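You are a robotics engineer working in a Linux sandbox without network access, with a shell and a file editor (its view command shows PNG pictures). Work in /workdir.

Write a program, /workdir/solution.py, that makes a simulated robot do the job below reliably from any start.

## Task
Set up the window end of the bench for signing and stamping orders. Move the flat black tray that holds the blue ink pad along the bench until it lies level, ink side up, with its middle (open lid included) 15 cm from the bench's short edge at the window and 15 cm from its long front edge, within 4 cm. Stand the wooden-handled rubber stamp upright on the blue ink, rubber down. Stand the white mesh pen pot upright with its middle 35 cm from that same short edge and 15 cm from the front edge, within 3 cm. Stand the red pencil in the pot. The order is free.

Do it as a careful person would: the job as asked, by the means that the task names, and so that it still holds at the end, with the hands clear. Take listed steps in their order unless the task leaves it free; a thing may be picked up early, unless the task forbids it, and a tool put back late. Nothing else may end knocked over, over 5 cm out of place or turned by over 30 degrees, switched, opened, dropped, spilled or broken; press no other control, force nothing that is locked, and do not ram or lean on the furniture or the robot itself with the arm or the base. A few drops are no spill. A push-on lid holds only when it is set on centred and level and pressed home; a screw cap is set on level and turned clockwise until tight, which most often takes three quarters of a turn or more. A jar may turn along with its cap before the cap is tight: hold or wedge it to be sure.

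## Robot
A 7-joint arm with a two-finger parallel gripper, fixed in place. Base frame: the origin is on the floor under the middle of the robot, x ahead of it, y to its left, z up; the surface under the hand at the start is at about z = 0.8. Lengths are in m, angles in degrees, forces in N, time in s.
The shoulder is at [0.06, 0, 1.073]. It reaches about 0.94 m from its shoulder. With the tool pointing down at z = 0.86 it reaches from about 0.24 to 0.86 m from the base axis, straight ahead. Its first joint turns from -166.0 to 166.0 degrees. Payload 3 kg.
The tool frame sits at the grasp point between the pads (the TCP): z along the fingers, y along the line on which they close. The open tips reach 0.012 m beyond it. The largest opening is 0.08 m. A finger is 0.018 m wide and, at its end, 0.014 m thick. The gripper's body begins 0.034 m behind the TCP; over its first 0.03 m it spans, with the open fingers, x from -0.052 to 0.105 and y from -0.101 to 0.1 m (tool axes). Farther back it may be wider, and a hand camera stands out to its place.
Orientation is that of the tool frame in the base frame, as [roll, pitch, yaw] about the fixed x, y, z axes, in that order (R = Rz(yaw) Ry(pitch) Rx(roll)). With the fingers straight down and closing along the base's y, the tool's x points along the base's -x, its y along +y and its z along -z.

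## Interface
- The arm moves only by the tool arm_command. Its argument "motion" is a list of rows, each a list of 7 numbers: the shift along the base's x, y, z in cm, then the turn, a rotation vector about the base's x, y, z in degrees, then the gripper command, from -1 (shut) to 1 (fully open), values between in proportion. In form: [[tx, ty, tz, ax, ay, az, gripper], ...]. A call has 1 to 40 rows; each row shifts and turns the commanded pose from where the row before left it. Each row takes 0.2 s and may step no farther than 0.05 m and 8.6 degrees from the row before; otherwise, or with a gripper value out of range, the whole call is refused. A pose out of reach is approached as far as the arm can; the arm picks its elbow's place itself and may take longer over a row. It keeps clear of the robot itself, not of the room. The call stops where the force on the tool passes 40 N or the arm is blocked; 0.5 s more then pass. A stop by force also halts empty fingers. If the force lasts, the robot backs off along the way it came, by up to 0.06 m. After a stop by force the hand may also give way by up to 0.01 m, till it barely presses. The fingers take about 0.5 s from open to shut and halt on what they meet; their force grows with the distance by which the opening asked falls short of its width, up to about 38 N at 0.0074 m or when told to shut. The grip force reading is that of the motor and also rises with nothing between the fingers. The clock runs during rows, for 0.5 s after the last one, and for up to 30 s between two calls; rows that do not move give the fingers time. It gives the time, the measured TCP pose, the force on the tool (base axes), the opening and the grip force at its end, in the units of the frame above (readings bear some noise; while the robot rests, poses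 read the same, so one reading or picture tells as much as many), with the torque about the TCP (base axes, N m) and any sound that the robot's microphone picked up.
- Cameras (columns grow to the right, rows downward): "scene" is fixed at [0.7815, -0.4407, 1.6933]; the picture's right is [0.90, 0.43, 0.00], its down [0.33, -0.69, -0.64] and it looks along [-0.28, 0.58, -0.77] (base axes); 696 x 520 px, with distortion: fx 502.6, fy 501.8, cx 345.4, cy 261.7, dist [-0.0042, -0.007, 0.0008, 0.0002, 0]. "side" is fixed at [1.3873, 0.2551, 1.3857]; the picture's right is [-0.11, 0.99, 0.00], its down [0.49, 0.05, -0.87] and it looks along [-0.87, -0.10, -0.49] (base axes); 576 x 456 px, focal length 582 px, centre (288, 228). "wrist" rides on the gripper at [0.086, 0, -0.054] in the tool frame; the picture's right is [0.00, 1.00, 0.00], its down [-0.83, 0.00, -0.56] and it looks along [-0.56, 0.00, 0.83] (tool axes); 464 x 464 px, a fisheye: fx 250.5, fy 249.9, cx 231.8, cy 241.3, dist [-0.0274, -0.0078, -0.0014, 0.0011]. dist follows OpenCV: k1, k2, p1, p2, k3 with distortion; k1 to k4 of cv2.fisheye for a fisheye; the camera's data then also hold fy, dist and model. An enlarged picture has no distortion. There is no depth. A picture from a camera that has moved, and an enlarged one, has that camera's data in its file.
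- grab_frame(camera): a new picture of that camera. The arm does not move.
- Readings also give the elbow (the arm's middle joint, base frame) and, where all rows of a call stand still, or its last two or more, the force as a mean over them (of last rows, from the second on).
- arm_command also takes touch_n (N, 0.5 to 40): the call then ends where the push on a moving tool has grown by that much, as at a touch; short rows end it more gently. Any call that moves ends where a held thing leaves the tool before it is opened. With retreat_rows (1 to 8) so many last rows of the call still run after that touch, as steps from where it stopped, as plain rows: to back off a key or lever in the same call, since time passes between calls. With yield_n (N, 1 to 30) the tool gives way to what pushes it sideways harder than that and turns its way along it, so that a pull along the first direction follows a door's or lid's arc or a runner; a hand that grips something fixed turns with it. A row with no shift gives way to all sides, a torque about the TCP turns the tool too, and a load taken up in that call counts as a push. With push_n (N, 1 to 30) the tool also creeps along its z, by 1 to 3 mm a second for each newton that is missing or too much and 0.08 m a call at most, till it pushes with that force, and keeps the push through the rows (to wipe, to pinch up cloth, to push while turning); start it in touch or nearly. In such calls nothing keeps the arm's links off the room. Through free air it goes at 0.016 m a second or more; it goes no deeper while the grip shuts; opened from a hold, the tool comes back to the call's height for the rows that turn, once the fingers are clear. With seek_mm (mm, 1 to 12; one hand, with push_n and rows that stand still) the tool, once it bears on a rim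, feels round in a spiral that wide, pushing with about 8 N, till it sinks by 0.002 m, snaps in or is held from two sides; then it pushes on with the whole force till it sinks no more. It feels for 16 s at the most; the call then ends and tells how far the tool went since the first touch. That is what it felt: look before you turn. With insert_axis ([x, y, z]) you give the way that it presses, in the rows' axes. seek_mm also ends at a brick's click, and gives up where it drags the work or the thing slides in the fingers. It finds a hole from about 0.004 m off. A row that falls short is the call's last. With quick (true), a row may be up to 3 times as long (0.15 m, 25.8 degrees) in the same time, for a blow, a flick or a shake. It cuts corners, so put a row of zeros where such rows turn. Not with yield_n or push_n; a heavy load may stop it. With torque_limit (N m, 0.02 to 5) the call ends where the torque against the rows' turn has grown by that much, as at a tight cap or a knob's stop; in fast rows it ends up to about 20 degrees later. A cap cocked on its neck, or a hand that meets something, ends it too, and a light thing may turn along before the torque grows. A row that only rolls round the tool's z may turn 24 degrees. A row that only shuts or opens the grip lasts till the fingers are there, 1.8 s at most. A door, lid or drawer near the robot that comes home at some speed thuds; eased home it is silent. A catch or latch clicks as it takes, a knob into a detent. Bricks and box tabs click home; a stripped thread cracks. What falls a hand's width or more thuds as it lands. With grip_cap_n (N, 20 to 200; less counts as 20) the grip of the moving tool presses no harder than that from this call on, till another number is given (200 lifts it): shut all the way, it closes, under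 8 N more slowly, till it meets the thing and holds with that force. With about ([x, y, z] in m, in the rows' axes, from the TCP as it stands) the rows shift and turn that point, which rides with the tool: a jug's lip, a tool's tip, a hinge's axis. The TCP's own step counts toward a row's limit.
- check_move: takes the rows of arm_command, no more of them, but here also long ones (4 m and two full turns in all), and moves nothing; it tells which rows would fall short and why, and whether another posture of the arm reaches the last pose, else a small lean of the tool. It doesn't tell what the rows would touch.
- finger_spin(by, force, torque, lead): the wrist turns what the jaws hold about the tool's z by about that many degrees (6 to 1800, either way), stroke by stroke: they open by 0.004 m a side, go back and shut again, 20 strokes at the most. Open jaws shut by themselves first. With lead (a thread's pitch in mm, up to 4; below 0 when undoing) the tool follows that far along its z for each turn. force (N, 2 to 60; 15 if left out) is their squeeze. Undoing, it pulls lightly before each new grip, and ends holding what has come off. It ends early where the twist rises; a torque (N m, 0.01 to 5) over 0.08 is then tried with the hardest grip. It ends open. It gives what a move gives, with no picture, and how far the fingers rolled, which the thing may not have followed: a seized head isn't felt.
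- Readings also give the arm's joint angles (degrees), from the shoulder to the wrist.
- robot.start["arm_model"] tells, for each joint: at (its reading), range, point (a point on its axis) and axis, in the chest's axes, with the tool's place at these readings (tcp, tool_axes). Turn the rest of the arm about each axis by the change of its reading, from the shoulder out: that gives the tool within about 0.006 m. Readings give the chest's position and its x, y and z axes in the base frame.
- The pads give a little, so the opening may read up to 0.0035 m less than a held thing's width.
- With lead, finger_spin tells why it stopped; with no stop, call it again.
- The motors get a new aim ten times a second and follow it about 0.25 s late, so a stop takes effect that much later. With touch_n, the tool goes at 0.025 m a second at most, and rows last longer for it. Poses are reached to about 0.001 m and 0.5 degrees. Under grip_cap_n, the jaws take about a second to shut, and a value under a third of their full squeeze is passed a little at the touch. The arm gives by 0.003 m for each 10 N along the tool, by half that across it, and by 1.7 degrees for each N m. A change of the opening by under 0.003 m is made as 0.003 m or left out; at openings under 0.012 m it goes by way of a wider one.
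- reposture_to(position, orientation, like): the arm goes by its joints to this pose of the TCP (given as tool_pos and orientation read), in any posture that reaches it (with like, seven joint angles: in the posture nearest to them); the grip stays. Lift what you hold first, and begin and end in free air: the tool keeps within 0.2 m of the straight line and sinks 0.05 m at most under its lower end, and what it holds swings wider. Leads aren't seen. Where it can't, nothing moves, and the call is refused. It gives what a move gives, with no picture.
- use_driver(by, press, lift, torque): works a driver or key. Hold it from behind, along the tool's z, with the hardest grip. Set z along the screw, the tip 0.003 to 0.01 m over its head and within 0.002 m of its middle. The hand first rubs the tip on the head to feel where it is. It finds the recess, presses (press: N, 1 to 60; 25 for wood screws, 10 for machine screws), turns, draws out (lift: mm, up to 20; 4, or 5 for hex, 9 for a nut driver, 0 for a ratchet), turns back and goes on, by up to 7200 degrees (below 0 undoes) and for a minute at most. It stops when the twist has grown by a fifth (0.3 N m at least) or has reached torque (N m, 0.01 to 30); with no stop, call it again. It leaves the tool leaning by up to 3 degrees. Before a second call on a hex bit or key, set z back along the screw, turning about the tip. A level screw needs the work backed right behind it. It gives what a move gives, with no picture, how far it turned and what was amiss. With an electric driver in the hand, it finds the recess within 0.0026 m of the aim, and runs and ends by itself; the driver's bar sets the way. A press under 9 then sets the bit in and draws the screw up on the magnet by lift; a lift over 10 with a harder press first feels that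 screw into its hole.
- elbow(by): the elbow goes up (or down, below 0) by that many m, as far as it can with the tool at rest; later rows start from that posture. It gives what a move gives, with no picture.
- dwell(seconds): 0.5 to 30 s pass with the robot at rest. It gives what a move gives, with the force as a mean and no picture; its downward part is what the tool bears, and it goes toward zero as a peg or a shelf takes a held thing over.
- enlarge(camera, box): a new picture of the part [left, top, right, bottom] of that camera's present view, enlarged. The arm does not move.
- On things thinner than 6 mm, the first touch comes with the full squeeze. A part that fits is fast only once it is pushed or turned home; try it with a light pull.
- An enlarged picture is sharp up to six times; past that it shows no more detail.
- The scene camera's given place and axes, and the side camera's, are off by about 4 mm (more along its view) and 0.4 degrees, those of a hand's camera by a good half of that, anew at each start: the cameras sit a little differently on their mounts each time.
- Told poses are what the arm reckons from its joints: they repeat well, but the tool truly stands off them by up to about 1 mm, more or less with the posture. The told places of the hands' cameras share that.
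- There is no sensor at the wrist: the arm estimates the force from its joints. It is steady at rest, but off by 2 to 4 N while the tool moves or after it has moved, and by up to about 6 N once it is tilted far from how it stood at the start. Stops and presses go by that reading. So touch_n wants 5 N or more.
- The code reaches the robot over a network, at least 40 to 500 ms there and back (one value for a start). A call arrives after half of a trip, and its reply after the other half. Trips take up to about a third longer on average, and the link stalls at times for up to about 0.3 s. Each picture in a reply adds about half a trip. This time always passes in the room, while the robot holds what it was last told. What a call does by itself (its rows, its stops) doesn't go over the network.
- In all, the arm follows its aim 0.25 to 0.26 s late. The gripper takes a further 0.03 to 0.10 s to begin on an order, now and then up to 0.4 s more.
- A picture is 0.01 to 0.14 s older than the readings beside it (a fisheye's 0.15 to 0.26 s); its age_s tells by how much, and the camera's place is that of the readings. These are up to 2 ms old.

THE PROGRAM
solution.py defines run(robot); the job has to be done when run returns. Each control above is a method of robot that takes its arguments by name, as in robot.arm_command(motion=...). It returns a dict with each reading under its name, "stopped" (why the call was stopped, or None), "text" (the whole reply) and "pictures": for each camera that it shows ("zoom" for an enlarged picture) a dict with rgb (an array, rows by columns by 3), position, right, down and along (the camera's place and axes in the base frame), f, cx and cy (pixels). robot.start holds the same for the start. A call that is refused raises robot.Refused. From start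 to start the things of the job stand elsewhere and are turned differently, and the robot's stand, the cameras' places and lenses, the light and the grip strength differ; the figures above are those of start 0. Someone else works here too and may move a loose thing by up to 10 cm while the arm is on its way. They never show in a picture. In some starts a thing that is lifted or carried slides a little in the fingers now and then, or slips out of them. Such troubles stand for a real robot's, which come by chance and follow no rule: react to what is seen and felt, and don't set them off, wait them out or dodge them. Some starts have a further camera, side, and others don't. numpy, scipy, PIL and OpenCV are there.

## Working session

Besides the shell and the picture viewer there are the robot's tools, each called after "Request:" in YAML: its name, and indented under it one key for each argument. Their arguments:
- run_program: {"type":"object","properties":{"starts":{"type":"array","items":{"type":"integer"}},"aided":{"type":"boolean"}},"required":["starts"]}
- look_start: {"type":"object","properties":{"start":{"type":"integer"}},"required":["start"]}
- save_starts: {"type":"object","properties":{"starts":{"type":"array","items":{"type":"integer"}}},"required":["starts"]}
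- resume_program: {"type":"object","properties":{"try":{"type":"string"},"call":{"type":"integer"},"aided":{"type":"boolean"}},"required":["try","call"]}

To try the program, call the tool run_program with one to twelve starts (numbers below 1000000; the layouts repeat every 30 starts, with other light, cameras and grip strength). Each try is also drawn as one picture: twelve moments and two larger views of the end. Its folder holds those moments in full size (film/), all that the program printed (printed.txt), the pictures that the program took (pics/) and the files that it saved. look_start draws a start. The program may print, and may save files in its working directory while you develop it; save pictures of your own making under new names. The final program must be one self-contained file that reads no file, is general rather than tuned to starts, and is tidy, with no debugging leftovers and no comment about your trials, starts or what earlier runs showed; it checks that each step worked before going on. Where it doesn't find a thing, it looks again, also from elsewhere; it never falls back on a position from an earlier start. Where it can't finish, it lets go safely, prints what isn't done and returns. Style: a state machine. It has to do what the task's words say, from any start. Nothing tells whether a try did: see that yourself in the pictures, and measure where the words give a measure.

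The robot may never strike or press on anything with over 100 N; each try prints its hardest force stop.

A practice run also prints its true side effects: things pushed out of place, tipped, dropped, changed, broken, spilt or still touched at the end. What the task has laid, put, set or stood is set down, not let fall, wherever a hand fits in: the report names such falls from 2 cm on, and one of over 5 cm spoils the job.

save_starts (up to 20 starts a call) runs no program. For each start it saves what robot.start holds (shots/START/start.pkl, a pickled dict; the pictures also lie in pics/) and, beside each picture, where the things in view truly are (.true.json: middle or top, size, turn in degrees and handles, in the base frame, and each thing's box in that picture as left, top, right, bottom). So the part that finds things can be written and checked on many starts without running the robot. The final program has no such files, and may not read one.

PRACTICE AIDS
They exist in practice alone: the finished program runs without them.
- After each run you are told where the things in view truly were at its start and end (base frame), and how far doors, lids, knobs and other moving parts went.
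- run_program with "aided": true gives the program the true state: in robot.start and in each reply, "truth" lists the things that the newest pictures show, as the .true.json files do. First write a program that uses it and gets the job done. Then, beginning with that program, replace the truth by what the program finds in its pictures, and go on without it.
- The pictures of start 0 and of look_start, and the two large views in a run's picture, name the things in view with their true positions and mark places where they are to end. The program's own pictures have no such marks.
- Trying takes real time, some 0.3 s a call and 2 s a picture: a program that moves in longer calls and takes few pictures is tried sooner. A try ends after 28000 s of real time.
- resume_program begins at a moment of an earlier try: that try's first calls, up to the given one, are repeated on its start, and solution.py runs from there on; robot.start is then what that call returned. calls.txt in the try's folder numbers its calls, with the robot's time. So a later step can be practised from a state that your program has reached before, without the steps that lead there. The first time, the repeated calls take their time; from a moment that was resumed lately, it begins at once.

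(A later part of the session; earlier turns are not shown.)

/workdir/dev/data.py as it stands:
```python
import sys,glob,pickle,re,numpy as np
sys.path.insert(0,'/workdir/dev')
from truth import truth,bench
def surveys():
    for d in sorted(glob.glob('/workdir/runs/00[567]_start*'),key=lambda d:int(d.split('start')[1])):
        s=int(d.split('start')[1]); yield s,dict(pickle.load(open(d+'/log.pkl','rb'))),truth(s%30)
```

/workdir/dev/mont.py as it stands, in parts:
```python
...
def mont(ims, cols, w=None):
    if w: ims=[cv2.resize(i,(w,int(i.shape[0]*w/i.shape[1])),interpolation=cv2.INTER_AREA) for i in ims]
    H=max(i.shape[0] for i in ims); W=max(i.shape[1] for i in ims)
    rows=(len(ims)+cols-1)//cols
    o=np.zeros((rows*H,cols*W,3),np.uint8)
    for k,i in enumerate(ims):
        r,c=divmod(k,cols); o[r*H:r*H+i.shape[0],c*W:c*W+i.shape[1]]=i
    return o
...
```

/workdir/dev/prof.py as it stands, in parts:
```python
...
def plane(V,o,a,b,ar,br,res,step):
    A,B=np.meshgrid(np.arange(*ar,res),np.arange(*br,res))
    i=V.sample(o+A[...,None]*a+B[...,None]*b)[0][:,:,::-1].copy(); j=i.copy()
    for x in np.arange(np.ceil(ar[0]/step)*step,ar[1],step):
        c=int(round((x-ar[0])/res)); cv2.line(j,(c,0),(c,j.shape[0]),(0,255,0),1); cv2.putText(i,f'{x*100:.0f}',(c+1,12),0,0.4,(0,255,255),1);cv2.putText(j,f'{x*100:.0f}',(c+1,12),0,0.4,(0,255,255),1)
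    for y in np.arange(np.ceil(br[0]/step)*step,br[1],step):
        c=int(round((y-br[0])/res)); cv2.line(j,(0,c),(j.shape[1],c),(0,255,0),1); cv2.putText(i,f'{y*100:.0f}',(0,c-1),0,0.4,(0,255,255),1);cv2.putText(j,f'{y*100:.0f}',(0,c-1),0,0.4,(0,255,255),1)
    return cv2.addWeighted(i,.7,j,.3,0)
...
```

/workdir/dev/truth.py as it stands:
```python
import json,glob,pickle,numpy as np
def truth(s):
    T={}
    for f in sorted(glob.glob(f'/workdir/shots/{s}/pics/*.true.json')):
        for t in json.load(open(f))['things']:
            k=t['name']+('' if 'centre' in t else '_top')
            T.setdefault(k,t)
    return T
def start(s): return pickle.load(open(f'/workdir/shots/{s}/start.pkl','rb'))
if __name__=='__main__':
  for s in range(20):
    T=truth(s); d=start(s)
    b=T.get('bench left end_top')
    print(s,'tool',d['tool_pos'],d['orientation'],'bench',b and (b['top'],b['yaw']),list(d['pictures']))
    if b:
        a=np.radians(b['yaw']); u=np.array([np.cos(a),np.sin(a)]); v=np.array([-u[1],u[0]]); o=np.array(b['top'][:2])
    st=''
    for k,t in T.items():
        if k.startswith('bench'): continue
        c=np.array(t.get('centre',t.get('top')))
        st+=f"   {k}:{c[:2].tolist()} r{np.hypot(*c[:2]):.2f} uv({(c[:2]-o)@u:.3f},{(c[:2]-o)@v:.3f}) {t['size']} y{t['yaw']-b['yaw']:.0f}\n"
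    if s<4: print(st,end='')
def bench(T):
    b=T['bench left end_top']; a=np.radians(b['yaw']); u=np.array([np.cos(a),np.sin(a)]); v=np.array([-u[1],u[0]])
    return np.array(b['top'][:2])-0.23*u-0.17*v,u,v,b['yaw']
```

```bash
cd /workdir; cat > dev/p1_head.py <<'E'
"""Sets up the window end of the bench: ink tray, rubber stamp, pen pot and pencil.

The program is a state machine (class Job).  It measures the bench's corner and the fixed
clutter with the hand camera, finds the four things by fitting their outlines to the pictures,
and then does one move at a time, chosen from what it sees, until it sees the job done.
Lengths are in metres and angles in degrees, in the robot's base frame.
"""
import itertools
from collections import Counter, namedtuple

import cv2
import numpy as np
from scipy import ndimage, optimize
from scipy.spatial.transform import Rotation

BENCH_Z = 0.8
UP = np.array([0.0, 0.0, 1.0])


# ---------------------------------------------------------------- geometry

def ramp(x, zero, one):
    return np.clip((x - zero) / (one - zero), 0.0, 1.0)


def unit(v):
    return v / np.linalg.norm(v)


def wrap(angle):
    return (angle + 180.0) % 360.0 - 180.0


def heading(v):
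    return np.degrees(np.arctan2(v[1], v[0]))


def pose(at=(0, 0, 0), **turns):
    """A 4x4 pose: the turns about the fixed x, y, z axes in the order given, then the shift."""
    m = np.eye(4)
    for axis, angle in turns.items():
        i, j = {"x": (1, 2), "y": (2, 0), "z": (0, 1)}[axis]
        c, s = np.cos(np.radians(angle)), np.sin(np.radians(angle))
        m[[i, j]] = c * m[i] - s * m[j], s * m[i] + c * m[j]
    m[:3, 3] = at
    return m


def shifted(m, by):
    m = m.copy()
    m[..., :3, 3] += by
    return m


def spun(m, angle):
    """The pose turned about the vertical through its origin."""
    out = pose(z=angle) @ m
    out[:3, 3] = m[:3, 3]
    return out


def apply(m, points):
    return points @ np.swapaxes(m[..., :3, :3], -1, -2) + m[..., None, :3, 3]


def tilt(m):
    """The angle between a pose's z axis and the vertical."""
    return np.degrees(np.arccos(np.clip(m[..., 2, 2], -1, 1)))


def corners(low, high):
    return np.array(list(itertools.product(*zip(low, high))), float)


def ring(radius, z, count=20):
    a = np.linspace(0, 2 * np.pi, count, endpoint=False)
    return np.column_stack([radius * np.cos(a), radius * np.sin(a), np.full(count, z)])


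def ball(radius, z):
    return np.vstack([ring(radius * np.cos(a), z + radius * np.sin(a))
                      for a in np.linspace(-1.4, 1.4, 9)])


def box_distance(points, low, high):
    d = np.abs(points - np.add(low, high) / 2) - np.subtract(high, low) / 2
    return np.linalg.norm(np.maximum(d, 0), axis=-1) + np.minimum(d.max(-1), 0)


def prism_distance(sideways, above):
    return np.hypot(np.maximum(sideways, 0), np.maximum(above, 0)) + np.minimum(
        np.maximum(sideways, above), 0)


# ---------------------------------------------------------------- the hand's shape

TIP = 0.012                                            # the tips reach this far beyond the TCP
HAND_BOXES = [
    ((-0.021, -0.102, -0.070), (0.021, 0.102, -0.034)),    # body, lower half
    ((-0.031, -0.104, -0.125), (0.031, 0.104, -0.070)),    # body, upper half
    ((-0.052, -0.018, -0.083), (-0.021, 0.018, -0.046)),   # box on its back
    ((0.078, -0.015, -0.085), (0.109, 0.015, -0.052)),     # camera
    ((0.031, -0.006, -0.098), (0.078, 0.006, -0.078)),     # camera stalk
    ((-0.045, -0.090, -0.155), (0.045, 0.045, -0.115)),    # flange
    ((-0.060, -0.060, -0.270), (0.060, 0.060, -0.155)),    # wrist
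]


def finger_boxes(gap):
    g = gap / 2
    one = [((-0.009, g, -0.008), (0.009, g + 0.014, TIP)),
           ((-0.010, g + 0.008, -0.020), (0.010, g + 0.021, -0.008)),
           ((-0.011, g + 0.010, -0.034), (0.011, g + 0.025, -0.020))]
    return one + [((a[0], -b[1], a[2]), (b[0], -a[1], b[2])) for a, b in one]


def box_points(boxes, step):
    """Points all over the faces of boxes."""
    points = []
    for low, high in boxes:
        axes = [np.linspace(a, b, int(np.ceil((b - a) / step)) + 1) for a, b in zip(low, high)]
        p = np.array(list(itertools.product(*axes)))
        points.append(p[box_distance(p, low, high) > -1e-6])
    return np.vstack(points)

E
cat > dev/p2_pics.py <<'E'

# ---------------------------------------------------------------- pictures

class Picture:
    """One picture with its camera model and maps of how far each pixel is of each paint."""

    def __init__(self, data, tool=None, gap=None):
        self.origin = np.array(data["position"], float)
        self.axes = Rotation.from_matrix([data["right"], data["down"], data["along"]]).as_matrix()
        self.focal = np.array([data["f"], data.get("fy", data["f"])])
        self.centre = np.array([data["cx"], data["cy"]])
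        self.dist = np.array(data.get("dist", np.zeros(5)), float)
        self.fisheye = data.get("model") == "fisheye"
        self.on_hand = tool is not None
        rgb = cv2.GaussianBlur(np.asarray(data["rgb"], np.float32), (0, 0), 0.6)
        self.maps = self._paints(rgb)
        self.maps["open"] = np.ones(rgb.shape[:2], np.float32)
        if self.on_hand:
            self.maps["open"] -= self._hidden_by_hand(tool, gap)

    @staticmethod
    def _paints(rgb):
        log = np.log(rgb + 4)
        redness, warmth = log[..., 0] - log[..., 1], log[..., 0] - log[..., 2]
        green, blue = rgb[..., 1], rgb[..., 2]
        wood = (warmth > 0.45) & (redness < 0.6)
        level = np.median(green[wood]) if wood.any() else np.median(green)
        neutral = ramp(warmth, 0.45, 0.25)
        return {
            "log": log,
            "blue": ramp(-warmth, 0.35, 0.75),
            "red": ramp(redness, 0.45, 0.85),
            "grey": ramp(warmth, 0.55, 0.2),
            "white": neutral * ramp(blue / level, 0.8, 1.8) * ramp(warmth, -0.5, -0.3),
            "tan": ramp((1.25 * green - blue - 0.2 * rgb[..., 0]) / level, 0.1, 1.1)
                   * ramp(warmth, 0.3, 0.55),
            "bare": np.maximum(ramp(warmth, 0.3, 0.5), ramp(blue / level, 1.1, 0.9))
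                    * ramp(warmth, -0.4, -0.2),
        }

    def _hidden_by_hand(self, tool, gap):
        height, width = self.maps["open"].shape
        pixels = np.stack(np.meshgrid(np.arange(0, width, 4), np.arange(0, height, 4)), -1)
        rays = self.rays(pixels + 1.5) @ tool[:3, :3]
        eye = (self.origin - tool[:3, 3]) @ tool[:3, :3]
        hidden = np.zeros(rays.shape[:2], bool)
        for low, high in HAND_BOXES[:2] + finger_boxes(gap):
            a, b = (np.array(low) - 0.003 - eye) / rays, (np.array(high) + 0.003 - eye) / rays
            hidden |= np.minimum(a, b).max(-1).clip(0) < np.maximum(a, b).min(-1)
        return cv2.resize(np.float32(hidden), (width, height))

    def _fisheye_gain(self, angle):
        return np.polyval([*self.dist[3::-1], 1.0], angle ** 2)

    def rays(self, pixels):
        xy = (pixels - self.centre) / self.focal
        radius = np.linalg.norm(xy, axis=-1, keepdims=True) + 1e-9
        angle = np.arctan(radius)
        if self.fisheye:
            for _ in range(4):
                angle = radius / self._fisheye_gain(angle)
        return np.concatenate([xy / radius * np.sin(angle), np.cos(angle)], -1) @ self.axes

    def project(self, points):
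        """Pixel places of points; those out of view come out far off the picture."""
        x, y, z = np.moveaxis((points - self.origin) @ self.axes.T, -1, 0)
        radius, k = np.hypot(x, y) + 1e-9, self.dist
        angle = np.arctan2(radius, z)
        if self.fisheye:
            gain = angle * self._fisheye_gain(angle) / radius
            a, b = x * gain, y * gain
        else:
            a, b = x / np.maximum(z, 1e-3), y / np.maximum(z, 1e-3)
            r2 = a * a + b * b
            gain = 1 + r2 * (k[0] + r2 * (k[1] + r2 * k[4]))
            a, b = (a * gain + 2 * k[2] * a * b + k[3] * (r2 + 2 * a * a),
                    b * gain + 2 * k[3] * a * b + k[2] * (r2 + 2 * b * b))
        pixels = np.stack([a, b], -1) * self.focal + self.centre
        return np.float32(np.where(angle[..., None] < 1.08, pixels, -100))

    def sample(self, points, *names):
        """The named maps at a 2-D array of points."""
        pixels = self.project(points)
        return [cv2.remap(self.maps[n], pixels, None, cv2.INTER_LINEAR) for n in names]

    def cast(self, points, z=BENCH_Z):
        """Where the lines of sight through points meet a level plane."""
        d = points - self.origin
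        return self.origin + d * ((z - self.origin[2]) / np.minimum(d[..., 2:], -1e-3))


def level_grid(frame, xs, ys):
    """Points on the x-y plane of a frame, indexed [x, y]."""
    x, y = np.meshgrid(xs, ys, indexing="ij")
    return frame[:3, 3] + x[..., None] * frame[:3, 0] + y[..., None] * frame[:3, 1]


# ---------------------------------------------------------------- the bench's corner

EDGE_STEP = 0.003


def grain_direction(pictures):
    """The direction, modulo 90 degrees, that the straight lines in the wood run in."""
    votes = np.zeros(180)
    span = np.arange(-0.4, 0.4, EDGE_STEP)
    for picture in pictures:
        grid = level_grid(pose([*picture.origin[:2], BENCH_Z]), span, span)
        log, grey, seen = picture.sample(grid, "log", "grey", "open")
        gx, gy = np.gradient(cv2.GaussianBlur(log[..., 0], (0, 0), 1.5))
        tensor = ndimage.gaussian_filter((gx + 1j * gy) ** 2, 4)
        wood = cv2.erode(np.uint8((grey < 0.5) & (seen > 0.9)), np.ones((15, 15))) > 0
        bins = np.round(np.degrees(np.angle(tensor[wood]))).astype(int) % 180
        votes += np.bincount(bins, np.minimum(np.abs(tensor[wood]) ** 0.5, 0.02), 180)
    return np.argmax(ndimage.gaussian_filter1d(votes, 2, mode="wrap")) / 2


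def find_edge(pictures, frame, along, across):
    """The line near a frame's x direction that shows at bench height in all the pictures.

    Lines on the floor or a wall shift from view to view and so drop out.
    Returns its strength and a frame on it.
    """
    xs, ys = np.arange(*along, EDGE_STEP), np.arange(*across, EDGE_STEP)
    grid = level_grid(frame, xs, ys)
    total, count = np.zeros(grid.shape[:2]), np.zeros(grid.shape[:2])
    for picture in pictures:
        log, seen = picture.sample(grid, "log", "open")
        log = cv2.blur(log, (1, 11))
        step = np.linalg.norm(np.roll(log, 1, 1) - np.roll(log, -1, 1), axis=-1)
        step -= cv2.blur(np.minimum(step, 0.1), (15, 1))
        step = cv2.dilate(step, np.ones((1, 3 if picture.on_hand else 7)))
        distance = np.linalg.norm(grid - picture.origin, axis=-1)
        weight = cv2.erode(seen, np.ones((13, 7)), borderValue=0) > 0.9
        weight = weight * (ramp(distance, 0.9, 0.6) if picture.on_hand else 0.5)
        total += weight * np.log(np.clip(step, 0.01, 0.25))
        count += weight
    strength = np.exp(total / np.maximum(count, 1e-6)) * ramp(count, 1.0, 2.0)
    best = (0.0, frame)
    for slant in np.arange(-3, 3.1, 0.25):
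        rows = np.arange(len(xs))
        shift = (rows - rows.mean()) * np.tan(np.radians(slant))
        columns = np.arange(len(ys)) + shift[:, None]
        profile = ndimage.map_coordinates(
            strength, [np.broadcast_to(rows[:, None], columns.shape), columns], order=1).mean(0)
        profile = ndimage.gaussian_filter1d(profile, 1)
        if profile.max() > best[0]:
            best = profile.max(), frame @ pose([xs.mean(), ys[profile.argmax()], 0], z=slant)
    return best


def find_front_edge(pictures, places):
    """A frame on the front edge, abreast of the robot, with y across the bench; or None."""
    grain = grain_direction([p for p in pictures if p.on_hand])
    found = []
    for turn in range(0, 360, 90):
        frame = pose([0, 0, BENCH_Z], z=grain + turn)
        x, y = np.median(apply(np.linalg.inv(frame), np.array(places)), axis=0)[:2]
        if y > 0.3:
            found.append(find_edge(pictures, frame, (x - 0.35, x + 0.35), (0.2, y + 0.03)))
    strength, edge = max(found, key=lambda f: f[0], default=(0, None))
    if strength < MIN_EDGE:
        return None
    return edge @ pose([np.linalg.inv(edge)[0, 3], 0, 0])


def find_corner(pictures, front):
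    """The bench's frame: at its nearer corner, x along the bench, y across it; or None."""
    found = []
    for side in (1, -1):
        frame = front @ pose(z=90)
        across = (0.1, 0.75) if side > 0 else (-0.75, -0.1)
        strength, edge = find_edge(pictures, frame, (0.01, 0.25), across)
        found.append((strength, side, (np.linalg.inv(front) @ edge)[0, 3]))
    strength, side, offset = max(found)
    if strength < MIN_EDGE:
        return None
    return front @ pose([offset, 0, 0]) @ np.diag([side, 1, 1, 1])

MIN_EDGE=0.02
E
cat > dev/lib.py <<'E'
import glob,sys
sys.path.insert(0,'/workdir/dev')
for _f in sorted(glob.glob('/workdir/dev/p[0-9]_*.py')): exec(compile(open(_f).read(),_f,'exec'))
from data import *; from mont import mont
np.set_printoptions(precision=3,suppress=True,linewidth=200)
def tool_of(r):
    m=np.eye(4); m[:3,:3]=Rotation.from_euler('xyz',r['orientation'],degrees=True).as_matrix(); m[:3,3]=r['tool_pos']; return m
def wrist(r,tool=None,gap=0.08):
    p=r['pictures']['wrist']
    if tool is None:
        A=np.array([p['right'],p['down'],p['along']]); At=np.array([[0,1,0],[-.828,0,-.561],[-.561,0,.828]])
        tool=np.eye(4); tool[:3,:3]=Rotation.from_matrix(A.T@At).as_matrix(); tool[:3,3]=p['position']-tool[:3,:3]@[0.0852,0,-0.0558]
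    return Picture(p,tool,gap)
def true_bench(T):
    o,u,v,y=bench(T); return pose([*o,0.8],z=y)
E
cat > dev/t3.py <<'E'
from lib import *
import time
_fe=find_edge
def find_edge(*a):
    r=_fe(*a); SS.append(round(float(r[0]),3)); return r
for s,L,T in surveys():
    t0=time.time(); SS=[]
    S=L['start']; P=[wrist(S)]+[Picture(S['pictures'][c]) for c in ('scene','side') if c in S['pictures']]
    W={n:wrist(L[n]) for n in ['v1','v2','v3','v4','v5','ink pad']}
    B=true_bench(T); Bi=np.linalg.inv(B); places=[T[k]['centre'] for k in ['ink pad','pen pot']]
    out=f'{s:2d} grain {wrap(4*(grain_direction([W["v1"]])-heading(B[:,0])))/4:5.1f}'
    for pics in [P+[W['v1'],W['ink pad']],P+list(W.values())]:
        f=find_front_edge(pics,places)
        if f is None: out+=' none'; continue
        e=Bi@f; out+=f' | front {e[1,3]*1000:5.1f}mm {heading(e[:,0]):5.2f}'
    c=find_corner(pics,f)
    if c is not None: e=Bi@c; out+=f' corner {e[:2,3]*1000} {heading(e[:,0]):.1f}'
    print(out,SS,f'{time.time()-t0:.1f}s')
E
python3 dev/t3.py
```

```text
 0 grain  -1.0 | front   0.5mm -0.25 | front   0.5mm -0.25 corner [1.672 2.152] -0.3 [] 0.5s
 1 grain  -1.5 | front  -3.9mm -0.00 | front  -2.7mm -0.25 corner [ 4.081 -0.923] -0.3 [] 0.5s
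 2 grain   0.0 | front  -0.8mm -0.00 | front  -0.8mm -0.00 corner [585.212  -0.831] 180.0 [] 0.5s
 3 grain  -0.5 | front   1.4mm -0.50 | front   1.0mm -0.50 corner [-2.22   4.318] -0.5 [] 0.5s
 4 grain  -0.5 | front  -2.5mm -0.50 | front   0.1mm -0.50 corner [-2.232  3.38 ] -0.5 [] 0.5s
 5 grain  -1.0 | front  -3.7mm -0.25 | front  -2.2mm -0.50 corner [1.551 0.565] -0.5 [] 0.5s
 6 grain  -0.5 | front   1.4mm  0.00 | front   2.1mm -0.00 corner [3.803 2.113] -0.0 [] 0.5s
 7 grain  -1.0 | front  -1.2mm -0.00 | front  -2.2mm -0.25 corner [ 2.802 -0.541] -0.2 [] 0.5s
 8 grain  -2.0 | front  -0.4mm -0.25 | front   1.7mm -0.00 corner [603.212   1.651] 180.0 [] 0.5s
 9 grain  -1.0 | front  -3.1mm -0.25 | front  -0.1mm -0.25 corner [2.683 1.274] -0.3 [] 0.5s
10 grain  -2.0 | front   2.2mm -0.25 | front   2.2mm -0.25 corner [1.679 3.795] -0.2 [] 0.5s
11 grain  -0.5 | front   4.4mm -0.50 | front   4.4mm -0.50 corner [1.254 7.698] -0.5 [] 0.5s
12 grain   0.0 | front   3.4mm -0.50 | front   0.7mm -0.00 corner [-2.197  0.666] -0.0 [] 0.5s
13 grain  -1.0 | front   0.5mm -0.25 | front   0.5mm -0.25 corner [-1.688  2.364] -0.3 [] 0.5s
14 grain  -1.0 | front   1.2mm -0.50 | front   1.2mm -0.50 corner [3.781 4.419] -0.5 [] 0.5s
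15 grain  -1.0 | front  -4.8mm  0.50 | front  -2.9mm  0.25 corner [608.631  -1.832] -179.8 [] 0.6s
16 grain  -1.0 | front  -5.4mm  0.25 | front  -2.7mm -0.25 corner [557.868  -3.465] 179.8 [] 0.5s
17 grain  -0.5 | front  -0.5mm -0.25 | front   1.0mm -0.50 corner [703.753  -1.882] 179.5 [] 0.6s
18 grain  -0.5 | front   1.2mm -0.25 | front  -1.8mm -0.25 corner [1.085 0.009] -0.3 [] 0.5s
19 grain  -1.5 | front  -1.5mm  0.00 | front  -2.0mm -0.00 corner [526.007  -1.962] 180.0 [] 0.5s
34 grain  -1.0 | front  -6.0mm -0.00 | front  -3.0mm -0.00 corner [694.     -2.971] 180.0 [] 0.6s
41 grain  -1.5 | front   1.4mm -0.50 | front  -3.0mm -0.00 corner [-8.993 -3.05 ] -0.0 [] 0.5s
47 grain  -0.5 | front   4.4mm -0.50 | front   4.4mm -0.50 corner [700.782   1.503] 179.5 [] 0.5s
62 grain  -1.5 | front   1.2mm -0.25 | front   0.6mm -0.50 corner [580.398  -0.806] 179.5 [] 0.5s
68 grain  -1.0 | front  -2.1mm  0.00 | front  -1.7mm -0.00 corner [603.212  -1.729] 180.0 [] 0.5s
```

```bash
cd /workdir; python3 - <<'E'
p='dev/p2_pics.py'; s=open(p).read()
s=s.replace("""        profile = ndimage.map_coordinates(
            strength, [np.broadcast_to(rows[:, None], columns.shape), columns], order=1).mean(0)
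        profile = ndimage.gaussian_filter1d(profile, 1)
""","""        lines = ndimage.map_coordinates(
            strength, [np.broadcast_to(rows[:, None], columns.shape), columns], order=1)
        weakest = np.sort(lines, axis=0)[:int(share * len(xs))]
        profile = ndimage.gaussian_filter1d(weakest.mean(0), 1)
""")
s=s.replace("def find_edge(pictures, frame, along, across):","def find_edge(pictures, frame, along, across, share):")
s=s.replace("""    Lines on the floor or a wall shift from view to view and so drop out.
    Returns its strength and a frame on it.""","""    Lines on the floor or a wall shift from view to view and so drop out.  A line is judged by
    the weakest share of its length.  Returns its strength and a frame on it.""")
s=s.replace("(0.2, y + 0.03)))","(0.2, y + 0.03), 0.8))")
s=s.replace("(0.01, 0.25), across)","(0.015, 0.3), across, 0.35)")
open(p,'w').write(s)
E
sed -i 's/^_fe=find_edge/import lib; _fe=find_edge/; s/^for s,L,T in surveys():/lib.find_edge=find_edge\nfor s,L,T in surveys():/' dev/t3.py; python3 dev/t3.py
```

```text
 0 grain  -1.0 | front   0.5mm -0.25 | front   0.5mm -0.25 corner [4.672 2.139] -0.3 [0.163, 0.156, 0.039, 0.011] 0.5s
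 1 grain  -1.5 | front  -3.9mm -0.00 | front   0.3mm -0.25 corner [4.095 2.077] -0.3 [0.19, 0.129, 0.117, 0.009] 0.5s
 2 grain   0.0 | front  -0.8mm -0.00 | front  -0.8mm -0.00 corner [ 5.212 -0.831] -0.0 [0.194, 0.184, 0.074, 0.015] 0.5s
 3 grain  -0.5 | front   1.4mm -0.50 | front   1.0mm -0.50 corner [-2.22   4.318] -0.5 [0.036, 0.185, 0.024, 0.146, 0.036, 0.01] 0.5s
 4 grain  -0.5 | front  -2.5mm -0.50 | front  -1.6mm -0.25 corner [-1.127 -0.004] -0.3 [0.025, 0.177, 0.021, 0.129, 0.05, 0.009] 0.6s
 5 grain  -1.0 | front  -3.7mm -0.25 | front  -2.2mm -0.50 corner [1.551 0.565] -0.5 [0.049, 0.195, 0.037, 0.181, 0.055, 0.014] 0.6s
 6 grain  -0.5 | front   1.4mm  0.00 | front   2.1mm -0.00 corner [3.803 2.113] -0.0 [0.142, 0.113, 0.068, 0.01] 0.5s
 7 grain  -1.0 | front  -1.2mm -0.00 | front  -3.2mm  0.00 corner [ 3.714 -3.233] 0.0 [0.138, 0.118, 0.139, 0.011] 0.5s
 8 grain  -2.0 | front   1.3mm -0.00 | front   1.7mm -0.00 corner [2.212 1.651] -0.0 [0.021, 0.173, 0.018, 0.163, 0.054, 0.021] 0.5s
 9 grain  -1.0 | front  -3.1mm -0.25 | front  -0.1mm -0.25 corner [2.683 1.274] -0.3 [0.032, 0.183, 0.025, 0.153, 0.032, 0.009] 0.5s
10 grain  -2.0 | front   2.2mm -0.25 | front   2.2mm -0.25 corner [1.679 3.795] -0.2 [0.023, 0.164, 0.019, 0.139, 0.04, 0.01] 0.5s
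11 grain  -0.5 | front   4.4mm -0.50 | front   4.4mm -0.50 corner [1.254 7.698] -0.5 [0.034, 0.197, 0.028, 0.178, 0.08, 0.014] 0.6s
12 grain   0.0 | front   2.0mm -0.25 | front   0.7mm -0.00 corner [-2.197  0.666] -0.0 [0.041, 0.167, 0.034, 0.177, 0.144, 0.025] 0.5s
13 grain  -1.0 | front   0.5mm -0.25 | front   0.5mm -0.25 corner [-1.688  2.364] -0.3 [0.195, 0.157, 0.034, 0.009] 0.5s
14 grain  -1.0 | front   1.2mm -0.50 | front  -0.4mm -0.25 corner [4.884 1.208] -0.3 [0.025, 0.156, 0.022, 0.137, 0.082, 0.012] 0.6s
15 grain  -1.0 | front  -4.8mm  0.50 | front  -2.9mm  0.25 corner [-1.363 -4.494] 0.3 [0.028, 0.192, 0.022, 0.137, 0.043, 0.01] 0.6s
16 grain  -1.0 | front  -5.4mm  0.25 | front  -2.7mm -0.25 corner [ 4.874 -1.053] -0.3 [0.031, 0.193, 0.023, 0.143, 0.025, 0.01] 0.6s
17 grain  -0.5 | front  -0.5mm -0.25 | front   1.0mm -0.50 corner [9.779 4.175] -0.5 [0.056, 0.176, 0.048, 0.142, 0.043, 0.038] 0.5s
18 grain  -0.5 | front   2.0mm -0.50 | front  -2.7mm -0.00 corner [ 2.212 -2.67 ] -0.0 [0.182, 0.15, 0.029, 0.011] 0.5s
19 grain  -1.5 | front  -1.5mm  0.00 | front  -2.0mm -0.00 corner [-2.993 -1.962] -0.0 [0.175, 0.142, 0.025, 0.011] 0.4s
34 grain  -1.0 | front  -6.0mm -0.00 | front  -3.0mm -0.00 corner [ 6.    -2.971] -0.0 [0.025, 0.149, 0.019, 0.141, 0.03, 0.009] 0.5s
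41 grain  -1.5 | front  -0.4mm -0.25 | front  -3.0mm -0.00 corner [-8.993 -3.05 ] -0.0 [0.028, 0.169, 0.024, 0.143, 0.067, 0.011] 0.5s
47 grain  -0.5 | front  -1.9mm  0.00 | front   2.7mm -0.25 corner [-1.103  4.376] -0.2 [0.051, 0.158, 0.043, 0.123, 0.062, 0.031] 0.5s
62 grain  -1.5 | front   1.2mm -0.25 | front   0.6mm -0.50 corner [9.42  4.177] -0.5 [0.18, 0.134, 0.023, 0.013] 0.5s
68 grain  -1.0 | front  -2.1mm  0.00 | front  -1.7mm -0.00 corner [ 8.212 -1.729] -0.0 [0.022, 0.163, 0.018, 0.132, 0.03, 0.012] 0.5s
```

```bash
cd /workdir; cat > dev/t4.py <<'E'
from lib import *
ims=[]
for s,L,T in surveys():
    if s not in (16,17,19,62,68): continue
    S=L['start']; P=[Picture(S['pictures'][c]) for c in ('scene','side') if c in S['pictures']]+[wrist(L[n]) for n in ['v1','v3','v4','rubber stamp']]
    B=true_bench(T); g=level_grid(B,np.arange(-0.2,0.35,0.002),np.arange(-0.15,0.45,0.002))
    for p in P:
        l,o=p.sample(g,'log','open'); ims.append(np.uint8(np.clip((np.exp(l)-4)*(0.3+0.7*o[...,None]),0,255)).transpose(1,0,2)[::-1,:,::-1])
cv2.imwrite('dev/m1.png',mont(ims,6))
E
python3 dev/t4.py
```

```text
(no output)
```

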